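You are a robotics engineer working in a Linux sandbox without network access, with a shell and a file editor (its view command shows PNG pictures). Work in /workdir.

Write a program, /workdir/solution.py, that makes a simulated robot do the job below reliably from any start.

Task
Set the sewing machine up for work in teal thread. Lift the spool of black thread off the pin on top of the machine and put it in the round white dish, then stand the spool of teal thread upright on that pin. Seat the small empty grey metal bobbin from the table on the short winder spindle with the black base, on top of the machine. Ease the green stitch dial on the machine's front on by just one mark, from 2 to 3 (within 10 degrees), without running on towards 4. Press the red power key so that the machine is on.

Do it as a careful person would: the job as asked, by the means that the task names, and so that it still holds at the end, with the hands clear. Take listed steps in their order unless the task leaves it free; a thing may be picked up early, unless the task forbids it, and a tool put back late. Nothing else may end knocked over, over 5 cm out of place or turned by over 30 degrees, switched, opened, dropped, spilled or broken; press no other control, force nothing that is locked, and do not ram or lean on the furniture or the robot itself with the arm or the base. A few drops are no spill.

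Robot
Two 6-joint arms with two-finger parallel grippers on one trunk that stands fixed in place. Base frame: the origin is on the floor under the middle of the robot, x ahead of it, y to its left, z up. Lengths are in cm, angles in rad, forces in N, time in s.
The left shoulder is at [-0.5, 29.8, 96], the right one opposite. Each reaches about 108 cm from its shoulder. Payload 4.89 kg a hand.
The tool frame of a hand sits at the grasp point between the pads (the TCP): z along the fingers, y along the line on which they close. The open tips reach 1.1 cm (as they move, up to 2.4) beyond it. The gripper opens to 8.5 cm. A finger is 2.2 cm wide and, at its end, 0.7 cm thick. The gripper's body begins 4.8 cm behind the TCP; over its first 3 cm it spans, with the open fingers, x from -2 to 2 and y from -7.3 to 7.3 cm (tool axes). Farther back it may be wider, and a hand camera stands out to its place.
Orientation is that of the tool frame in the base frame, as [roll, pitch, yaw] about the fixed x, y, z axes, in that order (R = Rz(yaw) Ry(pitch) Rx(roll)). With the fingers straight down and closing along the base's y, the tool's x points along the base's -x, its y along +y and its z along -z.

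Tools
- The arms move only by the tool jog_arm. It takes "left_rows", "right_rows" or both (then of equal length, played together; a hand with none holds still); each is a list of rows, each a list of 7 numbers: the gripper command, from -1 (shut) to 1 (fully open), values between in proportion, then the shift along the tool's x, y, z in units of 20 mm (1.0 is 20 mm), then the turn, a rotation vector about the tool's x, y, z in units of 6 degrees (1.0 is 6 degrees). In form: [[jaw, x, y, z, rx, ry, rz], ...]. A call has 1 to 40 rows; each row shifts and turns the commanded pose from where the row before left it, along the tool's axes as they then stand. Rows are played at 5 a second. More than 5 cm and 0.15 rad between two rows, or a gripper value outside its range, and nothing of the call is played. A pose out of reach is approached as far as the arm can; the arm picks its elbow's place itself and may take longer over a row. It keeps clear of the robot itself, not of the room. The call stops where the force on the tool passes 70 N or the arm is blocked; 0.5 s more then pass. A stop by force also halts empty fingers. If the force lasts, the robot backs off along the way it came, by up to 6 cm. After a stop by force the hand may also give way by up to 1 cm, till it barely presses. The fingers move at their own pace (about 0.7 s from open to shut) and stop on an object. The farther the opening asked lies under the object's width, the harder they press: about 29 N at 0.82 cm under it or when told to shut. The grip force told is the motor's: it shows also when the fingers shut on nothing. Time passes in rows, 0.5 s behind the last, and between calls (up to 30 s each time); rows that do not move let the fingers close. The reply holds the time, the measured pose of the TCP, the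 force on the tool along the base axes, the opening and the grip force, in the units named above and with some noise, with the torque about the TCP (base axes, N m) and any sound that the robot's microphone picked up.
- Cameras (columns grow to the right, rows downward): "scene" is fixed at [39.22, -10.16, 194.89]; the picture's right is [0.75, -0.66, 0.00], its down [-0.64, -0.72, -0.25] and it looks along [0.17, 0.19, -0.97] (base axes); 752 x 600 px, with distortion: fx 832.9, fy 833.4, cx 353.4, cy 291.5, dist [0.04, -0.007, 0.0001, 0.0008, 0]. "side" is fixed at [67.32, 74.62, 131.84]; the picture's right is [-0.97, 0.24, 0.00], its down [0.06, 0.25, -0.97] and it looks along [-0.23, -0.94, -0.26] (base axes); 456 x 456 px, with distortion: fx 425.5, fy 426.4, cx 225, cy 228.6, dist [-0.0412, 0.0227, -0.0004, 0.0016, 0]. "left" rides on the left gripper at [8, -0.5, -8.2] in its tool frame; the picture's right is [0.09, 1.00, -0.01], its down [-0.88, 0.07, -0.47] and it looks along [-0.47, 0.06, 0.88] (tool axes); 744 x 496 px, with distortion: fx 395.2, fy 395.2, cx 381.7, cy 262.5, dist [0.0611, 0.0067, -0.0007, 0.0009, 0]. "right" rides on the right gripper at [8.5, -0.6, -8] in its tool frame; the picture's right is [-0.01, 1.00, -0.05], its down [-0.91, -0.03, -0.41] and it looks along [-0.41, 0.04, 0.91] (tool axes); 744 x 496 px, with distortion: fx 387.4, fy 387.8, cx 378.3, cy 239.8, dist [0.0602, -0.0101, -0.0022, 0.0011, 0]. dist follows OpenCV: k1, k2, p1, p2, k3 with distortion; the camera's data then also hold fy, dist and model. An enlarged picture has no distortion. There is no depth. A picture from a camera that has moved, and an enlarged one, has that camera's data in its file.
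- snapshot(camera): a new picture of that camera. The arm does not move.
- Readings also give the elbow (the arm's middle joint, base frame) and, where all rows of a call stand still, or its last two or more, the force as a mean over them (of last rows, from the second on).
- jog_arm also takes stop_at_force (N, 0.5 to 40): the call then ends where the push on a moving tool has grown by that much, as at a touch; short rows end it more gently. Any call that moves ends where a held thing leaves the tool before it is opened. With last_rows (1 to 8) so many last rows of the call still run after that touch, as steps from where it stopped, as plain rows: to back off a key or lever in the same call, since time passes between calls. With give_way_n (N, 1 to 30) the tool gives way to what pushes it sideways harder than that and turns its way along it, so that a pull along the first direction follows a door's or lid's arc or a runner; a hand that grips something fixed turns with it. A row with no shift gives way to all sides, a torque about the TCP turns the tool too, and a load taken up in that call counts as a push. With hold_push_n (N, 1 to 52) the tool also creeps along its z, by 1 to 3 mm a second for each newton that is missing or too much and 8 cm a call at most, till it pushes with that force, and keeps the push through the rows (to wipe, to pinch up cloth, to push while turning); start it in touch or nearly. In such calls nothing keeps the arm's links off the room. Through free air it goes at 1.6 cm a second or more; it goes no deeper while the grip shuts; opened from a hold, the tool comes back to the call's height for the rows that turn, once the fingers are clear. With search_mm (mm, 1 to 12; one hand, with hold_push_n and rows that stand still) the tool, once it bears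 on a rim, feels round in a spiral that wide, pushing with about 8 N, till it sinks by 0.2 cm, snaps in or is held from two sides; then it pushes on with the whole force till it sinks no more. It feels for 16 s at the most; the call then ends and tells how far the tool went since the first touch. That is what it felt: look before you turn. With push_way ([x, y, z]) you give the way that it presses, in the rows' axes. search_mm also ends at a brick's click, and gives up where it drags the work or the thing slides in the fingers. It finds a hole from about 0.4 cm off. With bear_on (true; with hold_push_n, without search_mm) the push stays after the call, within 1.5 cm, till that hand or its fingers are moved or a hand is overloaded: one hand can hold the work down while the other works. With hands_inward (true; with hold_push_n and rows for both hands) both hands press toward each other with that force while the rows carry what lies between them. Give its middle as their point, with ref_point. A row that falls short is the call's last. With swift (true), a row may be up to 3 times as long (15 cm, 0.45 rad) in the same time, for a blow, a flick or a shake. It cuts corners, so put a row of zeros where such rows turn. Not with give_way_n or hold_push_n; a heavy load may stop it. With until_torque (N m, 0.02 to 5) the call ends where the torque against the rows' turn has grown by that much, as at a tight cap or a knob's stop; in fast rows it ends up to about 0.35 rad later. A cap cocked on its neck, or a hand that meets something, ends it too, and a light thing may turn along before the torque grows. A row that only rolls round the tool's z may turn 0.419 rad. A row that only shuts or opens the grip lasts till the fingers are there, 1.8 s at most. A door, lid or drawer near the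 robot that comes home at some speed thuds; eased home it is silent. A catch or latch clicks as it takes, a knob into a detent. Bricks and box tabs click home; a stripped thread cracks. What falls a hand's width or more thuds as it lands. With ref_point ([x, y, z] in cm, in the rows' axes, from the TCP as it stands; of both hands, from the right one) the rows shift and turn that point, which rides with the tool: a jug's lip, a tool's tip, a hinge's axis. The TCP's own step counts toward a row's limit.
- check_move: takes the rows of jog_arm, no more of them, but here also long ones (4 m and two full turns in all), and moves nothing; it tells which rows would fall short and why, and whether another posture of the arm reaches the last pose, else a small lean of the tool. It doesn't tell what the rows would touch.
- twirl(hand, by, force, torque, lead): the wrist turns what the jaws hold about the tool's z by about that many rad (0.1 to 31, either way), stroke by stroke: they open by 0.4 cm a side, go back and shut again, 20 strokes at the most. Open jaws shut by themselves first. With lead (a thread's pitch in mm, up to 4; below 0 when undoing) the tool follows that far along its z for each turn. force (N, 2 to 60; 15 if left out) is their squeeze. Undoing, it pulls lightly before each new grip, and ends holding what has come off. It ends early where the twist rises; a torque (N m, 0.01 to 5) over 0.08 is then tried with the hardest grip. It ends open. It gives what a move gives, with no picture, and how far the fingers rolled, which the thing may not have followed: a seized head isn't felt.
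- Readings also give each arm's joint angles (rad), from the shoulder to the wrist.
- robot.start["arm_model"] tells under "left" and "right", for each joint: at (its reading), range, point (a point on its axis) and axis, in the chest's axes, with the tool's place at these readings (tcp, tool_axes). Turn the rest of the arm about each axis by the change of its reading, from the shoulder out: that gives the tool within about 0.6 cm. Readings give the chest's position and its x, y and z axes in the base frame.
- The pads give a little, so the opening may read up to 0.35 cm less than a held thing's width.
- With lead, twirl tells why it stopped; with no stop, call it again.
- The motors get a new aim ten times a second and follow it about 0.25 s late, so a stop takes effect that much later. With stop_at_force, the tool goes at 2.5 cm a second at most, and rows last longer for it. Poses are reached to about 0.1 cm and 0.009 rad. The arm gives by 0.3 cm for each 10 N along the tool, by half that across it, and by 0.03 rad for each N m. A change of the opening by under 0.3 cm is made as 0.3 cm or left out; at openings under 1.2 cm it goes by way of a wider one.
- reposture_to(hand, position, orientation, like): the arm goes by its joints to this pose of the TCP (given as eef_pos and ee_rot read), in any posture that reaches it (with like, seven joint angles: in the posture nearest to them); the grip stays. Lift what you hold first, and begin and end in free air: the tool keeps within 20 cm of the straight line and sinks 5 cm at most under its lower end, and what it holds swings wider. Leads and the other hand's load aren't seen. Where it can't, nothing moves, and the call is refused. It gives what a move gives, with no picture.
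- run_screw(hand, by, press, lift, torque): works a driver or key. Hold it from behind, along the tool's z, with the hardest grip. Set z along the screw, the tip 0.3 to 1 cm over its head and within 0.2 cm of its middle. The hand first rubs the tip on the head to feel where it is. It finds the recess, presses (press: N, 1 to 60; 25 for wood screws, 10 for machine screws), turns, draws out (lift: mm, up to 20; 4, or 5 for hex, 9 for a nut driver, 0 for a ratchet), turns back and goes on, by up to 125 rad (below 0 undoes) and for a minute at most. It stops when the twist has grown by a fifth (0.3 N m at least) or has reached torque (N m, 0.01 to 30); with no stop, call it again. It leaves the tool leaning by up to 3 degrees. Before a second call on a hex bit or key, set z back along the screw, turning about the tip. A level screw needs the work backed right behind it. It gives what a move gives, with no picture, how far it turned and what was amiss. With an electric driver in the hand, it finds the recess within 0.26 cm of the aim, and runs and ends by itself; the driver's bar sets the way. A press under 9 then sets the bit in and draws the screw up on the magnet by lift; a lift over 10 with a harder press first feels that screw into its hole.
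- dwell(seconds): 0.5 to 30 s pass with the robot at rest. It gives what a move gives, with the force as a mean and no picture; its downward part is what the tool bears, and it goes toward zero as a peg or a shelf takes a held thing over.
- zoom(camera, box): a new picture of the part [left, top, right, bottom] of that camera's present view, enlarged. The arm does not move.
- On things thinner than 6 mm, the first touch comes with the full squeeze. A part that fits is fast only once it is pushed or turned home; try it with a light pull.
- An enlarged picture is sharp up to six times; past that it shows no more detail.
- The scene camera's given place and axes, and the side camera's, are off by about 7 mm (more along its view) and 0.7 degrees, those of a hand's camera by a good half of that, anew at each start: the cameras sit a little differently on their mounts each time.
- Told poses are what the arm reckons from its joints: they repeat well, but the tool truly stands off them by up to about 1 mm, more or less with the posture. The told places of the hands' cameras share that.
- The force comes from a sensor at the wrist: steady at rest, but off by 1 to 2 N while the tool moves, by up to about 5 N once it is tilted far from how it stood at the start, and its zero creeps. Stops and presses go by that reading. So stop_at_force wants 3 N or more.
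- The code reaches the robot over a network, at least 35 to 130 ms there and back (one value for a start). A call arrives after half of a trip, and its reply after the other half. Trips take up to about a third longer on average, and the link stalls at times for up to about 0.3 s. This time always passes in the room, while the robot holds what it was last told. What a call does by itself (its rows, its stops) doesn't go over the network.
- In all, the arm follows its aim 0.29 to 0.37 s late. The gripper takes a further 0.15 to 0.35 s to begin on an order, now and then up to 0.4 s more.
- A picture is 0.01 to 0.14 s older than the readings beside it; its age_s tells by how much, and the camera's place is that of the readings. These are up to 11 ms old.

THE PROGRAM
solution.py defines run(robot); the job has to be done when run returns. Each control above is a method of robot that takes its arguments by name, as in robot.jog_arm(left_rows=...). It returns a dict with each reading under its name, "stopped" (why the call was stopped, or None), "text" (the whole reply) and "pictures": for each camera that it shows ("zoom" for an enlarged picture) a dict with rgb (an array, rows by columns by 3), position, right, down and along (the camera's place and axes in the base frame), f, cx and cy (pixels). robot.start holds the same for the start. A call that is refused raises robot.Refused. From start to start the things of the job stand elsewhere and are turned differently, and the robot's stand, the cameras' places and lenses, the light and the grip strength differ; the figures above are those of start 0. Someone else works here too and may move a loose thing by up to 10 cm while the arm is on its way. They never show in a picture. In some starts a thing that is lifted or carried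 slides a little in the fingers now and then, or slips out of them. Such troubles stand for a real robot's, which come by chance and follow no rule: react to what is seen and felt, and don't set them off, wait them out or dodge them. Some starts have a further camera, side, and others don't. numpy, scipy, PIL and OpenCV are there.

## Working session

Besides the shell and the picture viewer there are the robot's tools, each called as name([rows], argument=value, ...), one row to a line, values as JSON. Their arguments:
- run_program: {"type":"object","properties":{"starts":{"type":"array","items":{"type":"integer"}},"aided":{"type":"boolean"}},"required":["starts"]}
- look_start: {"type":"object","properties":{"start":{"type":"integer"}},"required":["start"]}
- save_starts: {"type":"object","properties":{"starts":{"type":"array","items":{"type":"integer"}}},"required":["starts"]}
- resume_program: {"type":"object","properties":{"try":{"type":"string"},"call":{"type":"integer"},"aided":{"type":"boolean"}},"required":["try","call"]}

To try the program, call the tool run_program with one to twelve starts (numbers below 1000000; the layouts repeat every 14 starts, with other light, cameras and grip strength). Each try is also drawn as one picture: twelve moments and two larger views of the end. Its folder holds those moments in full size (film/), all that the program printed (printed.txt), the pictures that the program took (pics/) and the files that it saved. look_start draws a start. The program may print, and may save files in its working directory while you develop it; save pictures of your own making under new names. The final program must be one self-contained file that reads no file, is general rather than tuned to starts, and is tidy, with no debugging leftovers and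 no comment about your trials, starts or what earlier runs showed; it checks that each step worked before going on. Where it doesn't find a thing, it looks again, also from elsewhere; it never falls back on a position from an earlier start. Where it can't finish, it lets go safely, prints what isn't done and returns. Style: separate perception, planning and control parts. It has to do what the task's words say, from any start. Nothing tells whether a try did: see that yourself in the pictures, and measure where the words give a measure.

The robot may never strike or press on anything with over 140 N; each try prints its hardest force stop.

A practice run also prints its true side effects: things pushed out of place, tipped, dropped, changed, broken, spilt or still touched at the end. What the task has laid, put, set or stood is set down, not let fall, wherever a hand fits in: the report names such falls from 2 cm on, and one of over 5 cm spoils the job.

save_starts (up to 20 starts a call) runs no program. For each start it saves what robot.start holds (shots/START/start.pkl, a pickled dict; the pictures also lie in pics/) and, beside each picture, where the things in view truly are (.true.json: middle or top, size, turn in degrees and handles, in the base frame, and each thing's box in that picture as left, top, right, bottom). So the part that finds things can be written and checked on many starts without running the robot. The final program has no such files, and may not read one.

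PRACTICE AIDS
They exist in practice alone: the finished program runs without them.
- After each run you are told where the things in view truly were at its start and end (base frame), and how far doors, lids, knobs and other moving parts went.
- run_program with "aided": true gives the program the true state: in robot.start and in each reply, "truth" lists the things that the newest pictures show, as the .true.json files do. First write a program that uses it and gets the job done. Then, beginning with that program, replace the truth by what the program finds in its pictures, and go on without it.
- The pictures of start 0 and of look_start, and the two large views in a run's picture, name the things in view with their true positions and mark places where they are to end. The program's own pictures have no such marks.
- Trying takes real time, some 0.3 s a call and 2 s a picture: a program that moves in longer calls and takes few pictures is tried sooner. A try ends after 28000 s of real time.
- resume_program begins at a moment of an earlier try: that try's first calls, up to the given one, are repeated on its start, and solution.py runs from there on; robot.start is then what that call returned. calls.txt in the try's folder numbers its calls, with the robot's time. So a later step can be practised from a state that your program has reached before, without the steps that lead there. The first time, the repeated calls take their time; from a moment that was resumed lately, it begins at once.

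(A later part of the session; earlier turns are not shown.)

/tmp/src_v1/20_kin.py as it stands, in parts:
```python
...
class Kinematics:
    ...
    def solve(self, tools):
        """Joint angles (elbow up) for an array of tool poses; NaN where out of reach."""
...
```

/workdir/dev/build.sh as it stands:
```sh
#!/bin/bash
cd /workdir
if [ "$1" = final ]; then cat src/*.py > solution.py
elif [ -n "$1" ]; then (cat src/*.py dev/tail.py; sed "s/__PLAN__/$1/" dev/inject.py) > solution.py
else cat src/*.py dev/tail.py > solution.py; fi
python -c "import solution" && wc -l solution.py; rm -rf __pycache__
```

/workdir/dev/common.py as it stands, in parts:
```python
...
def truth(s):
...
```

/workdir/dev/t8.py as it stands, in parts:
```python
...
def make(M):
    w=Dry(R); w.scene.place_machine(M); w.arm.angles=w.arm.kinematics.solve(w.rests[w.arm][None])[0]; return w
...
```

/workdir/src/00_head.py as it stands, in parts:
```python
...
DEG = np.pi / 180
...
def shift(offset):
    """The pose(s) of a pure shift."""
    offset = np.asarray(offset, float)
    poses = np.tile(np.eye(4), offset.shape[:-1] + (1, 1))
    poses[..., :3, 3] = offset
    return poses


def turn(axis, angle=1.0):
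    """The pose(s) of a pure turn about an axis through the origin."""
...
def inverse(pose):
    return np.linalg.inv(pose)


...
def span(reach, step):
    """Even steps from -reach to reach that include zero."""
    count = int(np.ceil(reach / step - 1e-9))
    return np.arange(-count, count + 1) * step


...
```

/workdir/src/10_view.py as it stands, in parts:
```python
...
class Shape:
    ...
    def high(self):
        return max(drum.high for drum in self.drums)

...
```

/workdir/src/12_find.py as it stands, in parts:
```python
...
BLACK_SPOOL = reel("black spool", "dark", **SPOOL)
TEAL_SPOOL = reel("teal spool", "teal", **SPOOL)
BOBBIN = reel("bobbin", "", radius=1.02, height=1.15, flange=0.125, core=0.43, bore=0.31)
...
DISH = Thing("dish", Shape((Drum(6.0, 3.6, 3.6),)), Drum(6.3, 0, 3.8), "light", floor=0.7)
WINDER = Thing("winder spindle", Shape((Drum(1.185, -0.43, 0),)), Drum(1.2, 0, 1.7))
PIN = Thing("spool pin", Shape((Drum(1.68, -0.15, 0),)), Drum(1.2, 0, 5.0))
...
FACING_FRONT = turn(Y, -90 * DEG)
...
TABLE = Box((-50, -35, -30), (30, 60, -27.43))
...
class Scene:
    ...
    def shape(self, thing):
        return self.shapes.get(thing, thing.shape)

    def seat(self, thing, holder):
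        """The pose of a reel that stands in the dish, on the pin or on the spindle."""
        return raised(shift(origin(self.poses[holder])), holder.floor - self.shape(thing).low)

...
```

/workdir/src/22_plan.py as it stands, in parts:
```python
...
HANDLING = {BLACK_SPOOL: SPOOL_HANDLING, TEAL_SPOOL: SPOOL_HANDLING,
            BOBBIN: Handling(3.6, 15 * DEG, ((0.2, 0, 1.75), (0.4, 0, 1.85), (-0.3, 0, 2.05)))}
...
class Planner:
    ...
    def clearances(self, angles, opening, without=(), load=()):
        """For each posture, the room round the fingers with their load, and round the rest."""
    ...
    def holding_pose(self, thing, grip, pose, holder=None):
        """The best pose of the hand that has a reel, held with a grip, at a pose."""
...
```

run_program(starts=[101,113,114])

```text
start 101: the program ran to its end; ended at 239 s after 152 calls; force stops 0; side effects: none; picture: runs/012_start101/film.png
truly, at the start (base frame, cm): spool of thread middle [73.2, 5.2, 109.8], turned -91.0 degrees; sorting dish top [46.2, -2.1, 80.4], turned -52.0 degrees; spool of thread middle [55.0, -19.6, 82.2], turned 19.0 degrees; spool pin top [73.2, 5.2, 107.3], turned -91.0 degrees; empty bobbin middle [52.0, 11.3, 80.2], turned 161.0 degrees; bobbin winder spindle top [70.5, -2.7, 107.1], turned -91.0 degrees; stitch length dial middle [63.5, -2.8, 100.4], turned to -30.0 degrees (shut -90.0, open 90.0); sewing machine power key middle [63.8, -5.9, 91.8], slid to -0.0 (shut 0.0, open 0.3); take-up lever middle [67.0, 21.0, 105.2], slid to 0.01 (shut 0.0, open 5.0); bobbin winder middle [70.5, -2.7, 107.1], slid to 0.0 (shut 0.0, open 1.2); handwheel middle [70.7, -10.4, 101.1], turned to -0.0 degrees (shut 0.0, open 360.0)
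truly, at the end (base frame, cm): spool of thread middle [46.3, -2.0, 82.9], turned -81.0 degrees; sorting dish top [46.2, -2.1, 80.4], turned -52.0 degrees; spool of thread middle [73.2, 5.2, 109.8], turned 43.0 degrees; spool pin top [73.2, 5.2, 107.3], turned -91.0 degrees; empty bobbin middle [70.5, -2.7, 107.7], turned 163.0 degrees; bobbin winder spindle top [70.5, -2.7, 107.1], turned -91.0 degrees; stitch length dial middle [63.5, -2.8, 100.4], turned to 29.6 degrees (shut -90.0, open 90.0); sewing machine power key middle [63.8, -5.9, 91.8], slid to -0.0 (shut 0.0, open 0.3); take-up lever middle [67.0, 21.0, 105.2], slid to 0.01 (shut 0.0, open 5.0)
truly, parts that move: stitch length dial turns from -90 (shut) to 90 (open) degrees: -30 at the start, -30 to 29.6 on the way, 29.6 at the end; sewing machine power key slides from 0 (shut) to 3 (open) mm: -0 at the start, -0 to 2.4 on the way, -0 at the end; take-up lever slides from 0 (shut) to 50 (open) mm: 0.1 at the start, 0.1 to 0.1 on the way, 0.1 at the end; bobbin winder slides from 0 (shut) to 12 (open) mm: 0 at the start, 0 to 0 on the way, 0 at the end; handwheel turns from 0 (shut) to 360 (open) degrees: -0 at the start, -0 to -0 on the way, -0 at the end; reverse key slides from 0 (shut) to 3 (open) mm: -0 at the start, -0 to -0 on the way, -0 at the end; sew key slides from 0 (shut) to 3 (open) mm: -0 at the start, -0 to -0 on the way, -0 at the end; needle bar slides from 0 (shut) to 24 (open) mm: 0.2 at the start, 0.2 to 0.2 on the way, 0.2 at the end
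The machine is set up and on.
calls 152 time 239.3 cpu 26

start 113: the program ran to its end; ended at 239 s after 152 calls; force stops 0; side effects: none; picture: runs/012_start113/film.png
truly, at the start (base frame, cm): spool of thread middle [71.4, 8.6, 110.9], turned -93.0 degrees; sorting dish top [51.9, 1.4, 81.6], turned 82.0 degrees; spool of thread middle [38.7, -4.0, 83.3], turned 79.0 degrees; spool pin top [71.4, 8.6, 108.4], turned -93.0 degrees; empty bobbin middle [37.8, 16.2, 81.4], turned -46.0 degrees; bobbin winder spindle top [68.5, 0.7, 108.3], turned -93.0 degrees; stitch length dial middle [61.5, 0.8, 101.6], turned to -30.0 degrees (shut -90.0, open 90.0); sewing machine power key middle [61.7, -2.3, 93.0], slid to -0.0 (shut 0.0, open 0.3); take-up lever middle [65.6, 24.6, 106.4], slid to 0.01 (shut 0.0, open 5.0); bobbin winder middle [68.5, 0.7, 108.3], slid to 0.0 (shut 0.0, open 1.2); handwheel middle [68.5, -7.0, 102.3], turned to -0.0 degrees (shut 0.0, open 360.0)
truly, at the end (base frame, cm): spool of thread middle [52.0, 1.5, 84.1], turned -85.0 degrees; sorting dish top [51.9, 1.4, 81.6], turned 82.0 degrees; spool of thread middle [71.4, 8.6, 110.9], turned 75.0 degrees; spool pin top [71.4, 8.6, 108.4], turned -93.0 degrees; empty bobbin middle [68.5, 0.6, 108.8], turned -66.0 degrees; bobbin winder spindle top [68.5, 0.6, 108.3], turned -93.0 degrees; stitch length dial middle [61.5, 0.8, 101.6], turned to 30.0 degrees (shut -90.0, open 90.0); sewing machine power key middle [61.7, -2.3, 93.0], slid to -0.0 (shut 0.0, open 0.3); take-up lever middle [65.6, 24.6, 106.4], slid to 0.01 (shut 0.0, open 5.0)
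truly, parts that move: stitch length dial turns from -90 (shut) to 90 (open) degrees: -30 at the start, -30.7 to 30 on the way, 30 at the end; sewing machine power key slides from 0 (shut) to 3 (open) mm: -0 at the start, -0 to 2.2 on the way, -0 at the end; take-up lever slides from 0 (shut) to 50 (open) mm: 0.1 at the start, 0.1 to 0.1 on the way, 0.1 at the end; bobbin winder slides from 0 (shut) to 12 (open) mm: 0 at the start, 0 to 0.9 on the way, 0.9 at the end; handwheel turns from 0 (shut) to 360 (open) degrees: -0 at the start, -0 to -0 on the way, 0 at the end; reverse key slides from 0 (shut) to 3 (open) mm: -0 at the start, -0 to -0 on the way, -0 at the end; sew key slides from 0 (shut) to 3 (open) mm: -0 at the start, -0 to -0 on the way, -0 at the end; presser foot lever turns from 0 (shut) to 50 (open) degrees: -0 at the start, -0 to -0 on the way, -0 at the end
The machine is set up and on.
calls 152 time 238.9 cpu 26

start 114: the program ran to its end; ended at 248 s after 152 calls; force stops 0; side effects: none; picture: runs/012_start114/film.png
truly, at the start (base frame, cm): spool of thread middle [76.7, 7.5, 109.8], turned -92.0 degrees; sorting dish top [48.4, -0.5, 80.4], turned -44.0 degrees; spool of thread middle [59.0, -16.6, 82.2], turned -80.0 degrees; spool pin top [76.7, 7.5, 107.3], turned -92.0 degrees; empty bobbin middle [42.0, 14.1, 80.3], turned -33.0 degrees; bobbin winder spindle top [74.0, -0.4, 107.1], turned -92.0 degrees; stitch length dial middle [67.0, -0.5, 100.5], turned to -30.0 degrees (shut -90.0, open 90.0); sewing machine power key middle [67.3, -3.6, 91.9], slid to -0.0 (shut 0.0, open 0.3); take-up lever middle [70.6, 23.3, 105.3], slid to 0.01 (shut 0.0, open 5.0)
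truly, at the end (base frame, cm): spool of thread middle [48.1, -0.7, 82.9], turned -89.0 degrees; sorting dish top [48.4, -0.5, 80.4], turned -44.0 degrees; spool of thread middle [76.6, 7.5, 109.8], turned -69.0 degrees; spool pin top [76.7, 7.5, 107.3], turned -92.0 degrees; empty bobbin middle [74.0, -0.5, 107.7], turned -46.0 degrees; bobbin winder spindle top [74.0, -0.4, 107.1], turned -92.0 degrees; stitch length dial middle [67.0, -0.5, 100.5], turned to 30.0 degrees (shut -90.0, open 90.0); sewing machine power key middle [67.3, -3.6, 91.9], slid to -0.0 (shut 0.0, open 0.3)
truly, parts that move: stitch length dial turns from -90 (shut) to 90 (open) degrees: -30 at the start, -30 to 30 on the way, 30 at the end; sewing machine power key slides from 0 (shut) to 3 (open) mm: -0 at the start, -0 to 2.3 on the way, -0 at the end; take-up lever slides from 0 (shut) to 50 (open) mm: 0.1 at the start, 0.1 to 0.1 on the way, 0.1 at the end; bobbin winder slides from 0 (shut) to 12 (open) mm: 0 at the start, 0 to 0 on the way, 0 at the end; handwheel turns from 0 (shut) to 360 (open) degrees: -0 at the start, -0 to -0 on the way, 0 at the end; reverse key slides from 0 (shut) to 3 (open) mm: -0 at the start, -0 to -0 on the way, -0 at the end; sew key slides from 0 (shut) to 3 (open) mm: -0 at the start, -0 to -0 on the way, -0 at the end; presser foot lever turns from 0 (shut) to 50 (open) degrees: -0 at the start, -0 to -0 on the way, -0 at the end
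The machine is set up and on.
calls 152 time 247.8 cpu 26
```

```bash
cd /workdir && grep "sight_machine_top r1.1\|  correction" runs/012_start101/log.txt | cut -c1-110; grep "miss max" runs/012_start101/log.txt | tail -2;  grep -h "is_still" runs/012*/log.txt | cut -c1-110; for s in 113; do echo "=== $s"; awk '/sight r1.1/{f=1} f{print} /locate place r1.0/{f=0}' runs/012_start$s/log.txt | sed 's/az[-0-9]* tilt[0-9]* //; s/nudge move [0-9]*//; s/stopped in row.*//' | cut -c1-150; done
```

```text
[8]   locate sight_machine_top r1.185 q 0.90 [ 69.49  -3.41 107.56] d [-0.89 -0.12  0.76] lean 0.00
[11]   locate sight_machine_top r1.185 q 0.92 [ 70.43  -3.97 107.4 ] d [ 0.95 -0.55 -0.16] lean 0.00
[12]   correction [-0.22  0.74  0.82] [-0.64 -0.26  0.16]
[14]   locate sight_machine_top r1.185 q 0.89 [ 70.53  -2.79 107.54] d [-0.16 -0.14  0.02] lean 0.00
[15]   correction [ 0.17 -0.02  0.4 ] [0.53 0.06 0.2 ]
[17]   locate sight_machine_top r1.185 q 0.92 [ 70.51  -2.55 107.14] d [ 0.01 -0.01 -0.08] lean 0.00
[18]   correction [ 0.02  0.09 -0.05] [ 0.06 -0.01 -0.21]
[20]   locate sight_machine_top r1.185 q 0.95 [ 70.54  -2.56 107.18] d [ 0.04 -0.03 -0.13] lean 0.00
[21]   correction [ 0.01 -0.01 -0.01] [-0.02 -0.   -0.14]
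[23]   locate sight_machine_top r1.185 q 1.00 [ 70.49  -2.62 107.2 ] d [-0.02 -0.1  -0.09] lean 0.00
[24]   correction [-0.   -0.15  0.09] [-0.08  0.01  0.24]
[24]     6 [ 70.49  -2.51 107.1 ] size0.999 miss max 0.026 rms 0.010
[24]     6 [ 73.18   5.4  109.8 ] size1.002 miss max 0.012 rms 0.006
[147]   locate is_still_there r1.543 q 0.71 [46.31 -1.86 82.86] d [ 0.04 -0.03 -0.04] lean 0.00
[149]   locate is_still_there r1.541 q 0.65 [ 73.16   5.35 109.86] d [ 0.03 -0.09  0.03] lean 0.00
[151]   locate is_still_there r1.026 q 0.95 [ 70.49  -2.6  107.75] d [ 0.01 -0.08  0.03] lean 0.00
[147]   locate is_still_there r1.538 q 0.80 [52.03  1.54 84.16] d [-0.02 -0.03  0.03] lean 0.00
[149]   locate is_still_there r1.543 q 0.84 [ 71.38   8.74 110.88] d [-0.05  0.09 -0.05] lean 0.00
[151]   locate is_still_there r1.026 q 0.90 [ 68.52   0.63 108.86] d [-0.01 -0.01  0.01] lean 0.00
[147]   locate is_still_there r1.546 q 0.89 [48.16 -0.7  82.99] d [-0.08 -0.09  0.19] lean 0.00
[149]   locate is_still_there r1.543 q 0.83 [ 76.6    7.51 109.86] d [ 0.03  0.02 -0.01] lean 0.00
[151]   locate is_still_there r1.022 q 0.87 [ 73.98  -0.55 107.87] d [ 0.08 -0.08  0.  ] lean 0.00
=== 113
[101]   locate sight r1.179 q 0.95 [ 68.52   0.73 108.35] d [-0.02 -0.02  0.01] lean 0.00
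[102]   locate sight_load r1.026 q 0.80 [ 68.46   0.69 116.48] d [0.02 0.07 0.03] lean 0.18
[103] thread_onto move 6   [ 68.25   0.63 113.39] err [-0.04  0.09  0.04] F [-0.6 -0.7  0.5] w 2.04
[104] thread_onto move 2   [ 68.29   0.53 113.01] err [-0.   -0.01  0.01] F [ 0.   0.2 -0.1] w 2.04
[105]    [ 68.31   0.54 112.87] err [ 0.02  0.01 -0.04] F [-0.3  0.2 -0.4] w 2.04
[106]    [ 68.3    0.52 112.78] err [-0.01 -0.02  0.01] F [-0.4  0.1 -0.1] w 2.04
[107]    [ 68.31   0.53 112.65] err [ 0.01  0.01 -0.03] F [-0.1 -0.1  0.1] w 2.04
[108]    [ 68.31   0.53 112.61] err [0.   0.   0.06] F [0.2 0.2 0.9] w 2.04
[109]    [ 68.32   0.5  112.45] err [ 0.01 -0.03 -0.06] F [0.7 0.9 0.4] w 2.04
[110]    [ 68.29   0.51 112.29] err [-0.03  0.01 -0.06] F [-0.3 -0.2 -0.1] w 2.04
[111]    [ 68.32   0.51 112.22] err [0.03 0.   0.03] F [-0.8 -0.2  0. ] w 2.04
[112]    [ 68.3    0.49 112.13] err [-0.02 -0.02  0.01] F [-0.5  0.1  0. ] w 2.04
[113]    [ 68.31   0.49 111.99] err [ 0.01  0.   -0.04] F [-0.4 -0.3  0.3] w 2.04
[114]    [ 68.29   0.5  111.92] err [-0.02  0.01  0.03] F [-0.2 -0.3  0.6] w 2.04
[115]    [ 68.31   0.49 111.85] err [ 0.02 -0.01  0.03] F [-0.6 -0.4  0.9] w 2.04
[116]    [ 68.31   0.5  111.75] err [0.   0.01 0.  ] F [-0.3 -0.2  0.7] w 2.04
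[117] thread_onto feel 1 {'stop_at_force': 10.0}  [ 68.3    0.52 111.61] err [-0.01  0.02 -0.04] F [-0.2  0.1  0.9] w 2.04
[118]      * jog_arm {'stopped': '
[118] thread_onto feel 20 {'stop_at_force': 10.0} STOP [ 68.29   0.49 111.04] err [-0.01 -0.03  1.39] F [-0.2 -0.4  0.9] w 2.04
[119] release set_opening 2   [ 68.3    0.49 111.03] err [ 0.01  0.   -0.01] F [-0.8 -0.7 -0.1] w 3.65
[120] leaving_by move 7   [ 68.27   0.56 118.67] err [-0.02  0.02  0.02] F [-0.1 -0.5 -0.6] w 3.65
[121] place move 2   [ 68.37   0.54 118.67] err [0.08 0.   0.02] F [ 0.  -0.1 -0.7] w 3.65
[122]   locate place r1.026 q 0.88 [ 68.53   0.64 108.86] d [ 0.   -0.05  0.04] lean 0.16
```

```bash
cd /workdir && dev/build.sh "{'black spool':[('drop',2),('drop',5.5)],'teal spool':[('drop',1),('drop',4),('drop',7)],'bobbin':[('drop',1),('drop',4),('drop',7)]}"
```

```text
1714 solution.py
```

run_program(starts=[3,6,10,12])

```text
start 3: the program ran to its end; ended at 838 s after 240 calls; force stops 0; side effects: spool teal on the floor; spool teal was dropped, not set down; picture: runs/013_start3/film.png
truly, at the start (base frame, cm): spool of thread middle [73.2, 5.2, 109.8], turned -91.0 degrees; sorting dish top [46.2, -2.1, 80.4], turned -52.0 degrees; spool of thread middle [55.0, -19.6, 82.2], turned 19.0 degrees; spool pin top [73.2, 5.2, 107.3], turned -91.0 degrees; empty bobbin middle [52.0, 11.3, 80.2], turned 161.0 degrees; bobbin winder spindle top [70.5, -2.7, 107.1], turned -91.0 degrees; stitch length dial middle [63.5, -2.8, 100.4], turned to -30.0 degrees (shut -90.0, open 90.0); sewing machine power key middle [63.8, -5.9, 91.8], slid to -0.0 (shut 0.0, open 0.3); take-up lever middle [67.0, 21.0, 105.2], slid to 0.01 (shut 0.0, open 5.0); bobbin winder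 middle [70.5, -2.7, 107.1], slid to 0.0 (shut 0.0, open 1.2); handwheel middle [70.7, -10.5, 101.1], turned to -0.0 degrees (shut 0.0, open 360.0)
truly, at the end (base frame, cm): spool of thread middle [46.2, -2.1, 82.9], turned -75.0 degrees; sorting dish top [46.2, -2.1, 80.4], turned -52.0 degrees; spool of thread middle [127.1, -26.6, 2.2], turned 130.0 degrees; spool pin top [73.2, 5.2, 107.3], turned -91.0 degrees; empty bobbin middle [52.0, 11.3, 80.2], turned 161.0 degrees; bobbin winder spindle top [70.5, -2.7, 107.1], turned -91.0 degrees; stitch length dial middle [63.5, -2.8, 100.4], turned to -30.0 degrees (shut -90.0, open 90.0); sewing machine power key middle [63.8, -5.9, 91.8], slid to -0.0 (shut 0.0, open 0.3)
truly, parts that move: stitch length dial turns from -90 (shut) to 90 (open) degrees: -30 at the start, -30 to -30 on the way, -30 at the end; sewing machine power key slides from 0 (shut) to 3 (open) mm: -0 at the start, -0 to -0 on the way, -0 at the end; take-up lever slides from 0 (shut) to 50 (open) mm: 0.1 at the start, 0.1 to 0.1 on the way, 0.1 at the end; bobbin winder slides from 0 (shut) to 12 (open) mm: 0 at the start, 0 to 0 on the way, 0 at the end; handwheel turns from 0 (shut) to 360 (open) degrees: -0 at the start, -0 to -0 on the way, -0 at the end; reverse key slides from 0 (shut) to 3 (open) mm: -0 at the start, -0 to -0 on the way, -0 at the end; sew key slides from 0 (shut) to 3 (open) mm: -0 at the start, -0 to -0 on the way, -0 at the end; spring catch of the winder spindle slides from 0 (shut) to 2 (open) mm: 0 at the start, 0 to 0 on the way, 0 at the end
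INJECT {'black spool': ('drop', 5.5), 'teal spool': ('drop', 4), 'bobbin': ('drop', 7)}
Trying again: the black spool is not in the fingers.
Trying again: the teal spool is not in the fingers.
Trying again: the teal spool was not found.
Trying again: the teal spool was not found.
Trying again: the teal spool was not found.
Trying again: the teal spool was not found.
Trying again: the teal spool was not found.
Trying again: the teal spool was not found.
Trying again: the teal spool was not found.
Trying again: the teal spool was not found.
Giving up: the teal spool was not found. Not done: stand the teal spool on the pin; seat the bobbin on the winder; turn the stitch dial to 3; switch the machine on; look the work over.
calls 240 time 837.6 cpu 420

start 6: the program ran to its end; ended at 359 s after 223 calls; force stops 0; side effects: bobbin empty tipped; picture: runs/013_start6/film.png
truly, at the start (base frame, cm): spool of thread middle [71.1, 10.3, 110.0], turned -89.0 degrees; sorting dish top [43.8, 4.6, 80.6], turned -64.0 degrees; spool of thread middle [57.1, -1.3, 82.4], turned 166.0 degrees; spool pin top [71.1, 10.3, 107.5], turned -89.0 degrees; empty bobbin middle [38.5, -7.2, 80.5], turned -18.0 degrees; bobbin winder spindle top [68.7, 2.2, 107.3], turned -89.0 degrees; stitch length dial middle [61.7, 1.9, 100.7], turned to -30.0 degrees (shut -90.0, open 90.0); sewing machine power key middle [62.1, -1.2, 92.1], slid to -0.0 (shut 0.0, open 0.3); take-up lever middle [64.3, 25.8, 105.5], slid to 0.01 (shut 0.0, open 5.0); bobbin winder middle [68.7, 2.2, 107.3], slid to 0.0 (shut 0.0, open 1.2); handwheel middle [69.1, -5.5, 101.4], turned to -0.0 degrees (shut 0.0, open 360.0)
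truly, at the end (base frame, cm): spool of thread middle [43.6, 4.4, 83.1], turned -80.0 degrees; sorting dish top [43.8, 4.6, 80.6], turned -64.0 degrees; spool of thread middle [71.0, 10.1, 110.0], turned -99.0 degrees; spool pin top [71.1, 10.3, 107.5], turned -89.0 degrees; empty bobbin middle [42.4, -2.9, 80.9], turned -116.0 degrees; bobbin winder spindle top [68.7, 2.2, 107.3], turned -89.0 degrees; stitch length dial middle [61.7, 1.9, 100.7], turned to -30.0 degrees (shut -90.0, open 90.0); sewing machine power key middle [62.1, -1.2, 92.1], slid to -0.0 (shut 0.0, open 0.3); take-up lever middle [64.3, 25.8, 105.5], slid to 0.01 (shut 0.0, open 5.0)
truly, parts that move: stitch length dial turns from -90 (shut) to 90 (open) degrees: -30 at the start, -30 to -30 on the way, -30 at the end; sewing machine power key slides from 0 (shut) to 3 (open) mm: -0 at the start, -0 to -0 on the way, -0 at the end; take-up lever slides from 0 (shut) to 50 (open) mm: 0.1 at the start, 0.1 to 0.1 on the way, 0.1 at the end; bobbin winder slides from 0 (shut) to 12 (open) mm: 0 at the start, 0 to 0 on the way, 0 at the end; handwheel turns from 0 (shut) to 360 (open) degrees: -0 at the start, -0 to -0 on the way, -0 at the end; reverse key slides from 0 (shut) to 3 (open) mm: -0 at the start, -0 to -0 on the way, -0 at the end; sew key slides from 0 (shut) to 3 (open) mm: -0 at the start, -0 to -0 on the way, -0 at the end; spring catch of the winder spindle slides from 0 (shut) to 2 (open) mm: 0 at the start, 0 to 0 on the way, 0 at the end
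INJECT {'black spool': ('drop', 5.5), 'teal spool': ('drop', 7), 'bobbin': ('drop', 4)}
Trying again: the black spool is not in the fingers.
Trying again: the teal spool is not in the fingers.
Trying again: the bobbin is no longer where it was.
Trying again: the bobbin is not in the fingers.
Trying again: the hand cannot get to the bobbin.
Trying again: the hand cannot get to the bobbin.
Trying again: the hand cannot get to the bobbin.
Trying again: the hand cannot get to the bobbin.
Trying again: the hand cannot get to the bobbin.
Trying again: the hand cannot get to the bobbin.
Trying again: the hand cannot get to the bobbin.
Giving up: the hand cannot get to the bobbin. Not done: seat the bobbin on the winder; turn the stitch dial to 3; switch the machine on; look the work over.
calls 223 time 359.4 cpu 102

start 10: the program ran to its end; ended at 304 s after 190 calls; force stops 0; side effects: none; picture: runs/013_start10/film.png
truly, at the start (base frame, cm): spool of thread middle [72.8, 11.2, 110.0], turned -91.0 degrees; sorting dish top [43.0, 12.7, 80.6], turned -178.0 degrees; spool of thread middle [46.8, 0.2, 82.4], turned 45.0 degrees; spool pin top [72.8, 11.2, 107.5], turned -91.0 degrees; empty bobbin middle [54.0, 16.5, 80.4], turned -156.0 degrees; bobbin winder spindle top [70.2, 3.2, 107.3], turned -91.0 degrees; stitch length dial middle [63.2, 3.1, 100.7], turned to -30.0 degrees (shut -90.0, open 90.0); sewing machine power key middle [63.5, 0.0, 92.1], slid to -0.0 (shut 0.0, open 0.3); take-up lever middle [66.4, 26.9, 105.5], slid to 0.01 (shut 0.0, open 5.0); bobbin winder middle [70.2, 3.2, 107.3], slid to 0.0 (shut 0.0, open 1.2); handwheel middle [70.4, -4.5, 101.4], turned to -0.0 degrees (shut 0.0, open 360.0); sew key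 middle [63.6, 6.2, 92.1], slid to -0.0 (shut 0.0, open 0.3); presser foot lever middle [71.9, 21.2, 94.4], turned to -0.0 degrees (shut 0.0, open 50.0)
truly, at the end (base frame, cm): spool of thread middle [42.6, 12.4, 83.1], turned -87.0 degrees; sorting dish top [43.0, 12.7, 80.6], turned -178.0 degrees; spool of thread middle [72.8, 11.3, 110.0], turned 32.0 degrees; spool pin top [72.8, 11.2, 107.5], turned -91.0 degrees; empty bobbin middle [70.2, 3.2, 107.9], turned -172.0 degrees; bobbin winder spindle top [70.2, 3.2, 107.3], turned -91.0 degrees; stitch length dial middle [63.2, 3.1, 100.7], turned to 30.0 degrees (shut -90.0, open 90.0); sewing machine power key middle [63.6, 0.0, 92.1], slid to -0.0 (shut 0.0, open 0.3); take-up lever middle [66.4, 26.9, 105.5], slid to 0.01 (shut 0.0, open 5.0)
truly, parts that move: stitch length dial turns from -90 (shut) to 90 (open) degrees: -30 at the start, -30 to 30 on the way, 30 at the end; sewing machine power key slides from 0 (shut) to 3 (open) mm: -0 at the start, -0 to 2.6 on the way, -0 at the end; take-up lever slides from 0 (shut) to 50 (open) mm: 0.1 at the start, 0.1 to 0.1 on the way, 0.1 at the end; bobbin winder slides from 0 (shut) to 12 (open) mm: 0 at the start, 0 to 0 on the way, 0 at the end; handwheel turns from 0 (shut) to 360 (open) degrees: -0 at the start, -0 to -0 on the way, -0 at the end; sew key slides from 0 (shut) to 3 (open) mm: -0 at the start, -0 to -0 on the way, -0 at the end; presser foot lever turns from 0 (shut) to 50 (open) degrees: -0 at the start, -0 to -0 on the way, -0 at the end; reverse key slides from 0 (shut) to 3 (open) mm: -0 at the start, -0 to -0 on the way, -0 at the end
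INJECT {'black spool': ('drop', 2), 'teal spool': ('drop', 1), 'bobbin': ('drop', 1)}
Trying again: the black spool is not in the fingers.
Trying again: the bobbin is not in the fingers.
The machine is set up and on.
calls 190 time 304.4 cpu 31

start 12: the program ran to its end; ended at 187 s after 114 calls; force stops 0; side effects: spool teal tipped; picture: runs/013_start12/film.png
truly, at the start (base frame, cm): spool of thread middle [72.4, 4.0, 110.2], turned -90.0 degrees; sorting dish top [49.4, -4.4, 80.8], turned 124.0 degrees; spool of thread middle [50.7, -16.0, 82.6], turned -84.0 degrees; spool pin top [72.4, 4.0, 107.7], turned -90.0 degrees; empty bobbin middle [38.7, -4.9, 80.7], turned 161.0 degrees; bobbin winder spindle top [69.9, -4.0, 107.5], turned -90.0 degrees; stitch length dial middle [62.9, -4.1, 100.9], turned to -30.0 degrees (shut -90.0, open 90.0); sewing machine power key middle [63.2, -7.2, 92.3], slid to -0.0 (shut 0.0, open 0.3); take-up lever middle [66.1, 19.7, 105.7], slid to 0.01 (shut 0.0, open 5.0); bobbin winder middle [69.9, -4.0, 107.5], slid to 0.0 (shut 0.0, open 1.2); handwheel middle [70.1, -11.7, 101.6], turned to -0.0 degrees (shut 0.0, open 360.0)
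truly, at the end (base frame, cm): spool of thread middle [49.4, -4.5, 83.3], turned -86.0 degrees; sorting dish top [49.4, -4.4, 80.8], turned 124.0 degrees; spool of thread middle [54.6, -15.5, 81.7], turned -82.0 degrees; spool pin top [72.4, 4.0, 107.7], turned -90.0 degrees; empty bobbin middle [38.7, -4.9, 80.7], turned 161.0 degrees; bobbin winder spindle top [69.9, -4.0, 107.5], turned -90.0 degrees; stitch length dial middle [62.9, -4.1, 100.9], turned to -30.0 degrees (shut -90.0, open 90.0); sewing machine power key middle [63.2, -7.2, 92.3], slid to -0.0 (shut 0.0, open 0.3); take-up lever middle [66.1, 19.7, 105.7], slid to 0.01 (shut 0.0, open 5.0)
truly, parts that move: stitch length dial turns from -90 (shut) to 90 (open) degrees: -30 at the start, -30 to -30 on the way, -30 at the end; sewing machine power key slides from 0 (shut) to 3 (open) mm: -0 at the start, -0 to -0 on the way, -0 at the end; take-up lever slides from 0 (shut) to 50 (open) mm: 0.1 at the start, 0.1 to 0.1 on the way, 0.1 at the end; bobbin winder slides from 0 (shut) to 12 (open) mm: 0 at the start, 0 to 0 on the way, 0 at the end; handwheel turns from 0 (shut) to 360 (open) degrees: -0 at the start, -0 to -0 on the way, -0 at the end; reverse key slides from 0 (shut) to 3 (open) mm: -0 at the start, -0 to -0 on the way, -0 at the end; sew key slides from 0 (shut) to 3 (open) mm: -0 at the start, -0 to -0 on the way, -0 at the end; presser foot lever turns from 0 (shut) to 50 (open) degrees: -0 at the start, -0 to -0 on the way, -0 at the end
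INJECT {'black spool': ('drop', 2), 'teal spool': ('drop', 1), 'bobbin': ('drop', 4)}
Trying again: the black spool is not in the fingers.
Trying again: the teal spool is not in the fingers.
Trying again: the hand cannot get to the teal spool.
Trying again: the hand cannot get to the teal spool.
Trying again: the hand cannot get to the teal spool.
Trying again: the hand cannot get to the teal spool.
Trying again: the hand cannot get to the teal spool.
Trying again: the hand cannot get to the teal spool.
Trying again: the hand cannot get to the teal spool.
Trying again: the hand cannot get to the teal spool.
Giving up: the hand cannot get to the teal spool. Not done: stand the teal spool on the pin; seat the bobbin on the winder; turn the stitch dial to 3; switch the machine on; look the work over.
calls 114 time 186.8 cpu 47
```

```bash
cd /workdir && grep -A12 DROPPED runs/013_start12/log.txt | tail -14 | cut -c1-170; grep -A8 DROPPED runs/013_start3/log.txt | tail -9 | cut -c1-170; cd dev; cat > t9.py <<'EOF'
from t8 import *
t=truth(12); w=make(t['machine']); sc=w.scene; pl=w.planner
sc.poses[DISH]=shift(t['dish'])
for thing,target in ((TEAL_SPOOL,PIN),(BLACK_SPOOL,DISH),(BOBBIN,WINDER)):
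    h=HANDLING[thing]; fl=thing.shape.drums[-1]; print(thing.name)
    for pinch in h.pinches:
        for tilt in range(25,95,10):
            grip=shift(pinch)@turn(Y,tilt*DEG-np.pi)@shift(-(fl.low+fl.high)/2*Z)
            c=pl.holding_pose(thing,grip,sc.seat(thing,target),target).cost
            line=''
            for az in range(-180,180,15):
                pose=shift((54.6,-15.5,sc.machine[2,3]+TABLE.high[2]+thing.shape.radius))@turn(Z,az*DEG)@FACING_FRONT
                tools=pose@turn(Z,span(180,10)*DEG)@inverse(grip); tool=tools[[np.argmin(tools[:,2,2])]]
                a=pl.kinematics.solve(tool)
                if np.isnan(a[0,0]): line+='k'; continue
                f,b=pl.clearances(a,h.opening)
                line+='f' if f<.08 else 'b' if b<.8 else '.'
            print(pinch,tilt,'%5.1f'%c,line)
EOF
OMP_NUM_THREADS=1 python t9.py
```

```text
--
[84] DROPPED [ 50.1  -16.37  87.14]
[84] TROUBLE a move was stopped
[85] leaving_by feel 16 {'stop_at_force': 10.0}  [ 50.05 -16.38  93.22] err [-0.04  0.01  0.07] az32 tilt30 F [-0.3 -0.4 -0.5] w 0.00
[86] release set_opening 2   [ 50.05 -16.38  93.22] err [0. 0. 0.] az32 tilt30 F [ 0.  -0.3 -0.5] w 5.05
[86] TROUBLE the teal spool is not in the fingers
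[87] travel sweep 7   [ 49.56 -17.76  94.26] err [-0.08 -0.03  0.  ] az30 tilt0 F [-0.4 -0.2 -0.4] w 5.05
[88]   resting teal spool 13 (False,) {} [([53.7, -16.2, 82.6], 0.2), ([49.4, -4.6, 83.3], 0.16), ([63.4, -20.7, 82.6], 0.05)] cpu 0.48
[88]   resting teal spool 13 (True,) {} [([54.5, -15.6, 81.6], 0.74), ([52.6, -6.2, 82.3], 0.1), ([46.1, -3.1, 82.3], 0.07)] cpu 1.57
[89]   locate spot r1.541 q 0.79 [ 54.52 -15.55  81.6 ] d [ 0.02  0.03 -0.02] lean 0.40
[89] TROUBLE the hand cannot get to the teal spool
[90] travel sweep 4   [ 53.6  -17.24  94.8 ] err [0.06 0.02 0.02] az30 tilt0 F [-1.3  0.1 -0.1] w 5.05
[91]   resting teal spool 13 (False,) {} [([53.9, -16.2, 82.6], 0.2), ([49.4, -4.6, 83.3], 0.16), ([45.2, -20.9, 82.6], 0.05)] cpu 0.47
[91]   resting teal spool 13 (True,) {} [([54.5, -15.6, 81.6], 0.78), ([45.6, -16.8, 81.6], 0.07), ([45.1, -21.8, 81.6], 0.07)] cpu 1.35
[84] DROPPED [ 54.27 -19.79  90.32]
[84] TROUBLE a move was stopped
[85] leaving_by feel 7 {'stop_at_force': 10.0}  [ 54.38 -19.76  92.74] err [ 0.05 -0.02 -0.04] az11 tilt30 F [-0.5 -0.8  0.3] w 0.00
[86] release set_opening 2   [ 54.37 -19.76  92.74] err [-0.01  0.    0.  ] az11 tilt30 F [-0.5 -0.9  0.1] w 5.00
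[86] TROUBLE the teal spool is not in the fingers
[87] travel sweep 8   [ 52.44 -21.56  94.09] err [-0.07  0.01 -0.01] az44 tilt9 F [ 0.2 -0.2  0.2] w 5.00
[88]   resting teal spool 13 (False,) {} [([43.9, -26.3, 82.2], 0.23), ([68.8, -14.9, 82.2], 0.05), ([49.2, -6.7, 82.9], 0.04)] cpu 0.46
[88]   resting teal spool 13 (True,) {} [([67.1, -24.0, 81.2], 0.07), ([48.0, -18.5, 81.2], 0.06), ([43.1, -14.8, 81.2], 0.05)] cpu 1.37
[88] TROUBLE the teal spool does not showTraceback (most recent call last):
  File "/workdir/dev/t9.py", line 2, in <module>
    t=truth(12); w=make(t['machine']); sc=w.scene; pl=w.planner
                   ~~~~^^^^^^^^^^^^^^
  File "/workdir/dev/t8.py", line 10, in make
    w=Dry(R); w.scene.place_machine(M); w.arm.angles=w.arm.kinematics.solve(w.rests[w.arm][None])[0]; return w
                                                                            ^^^^^^^
AttributeError: 'Dry' object has no attribute 'rests'. Did you mean: 'rest'?
```

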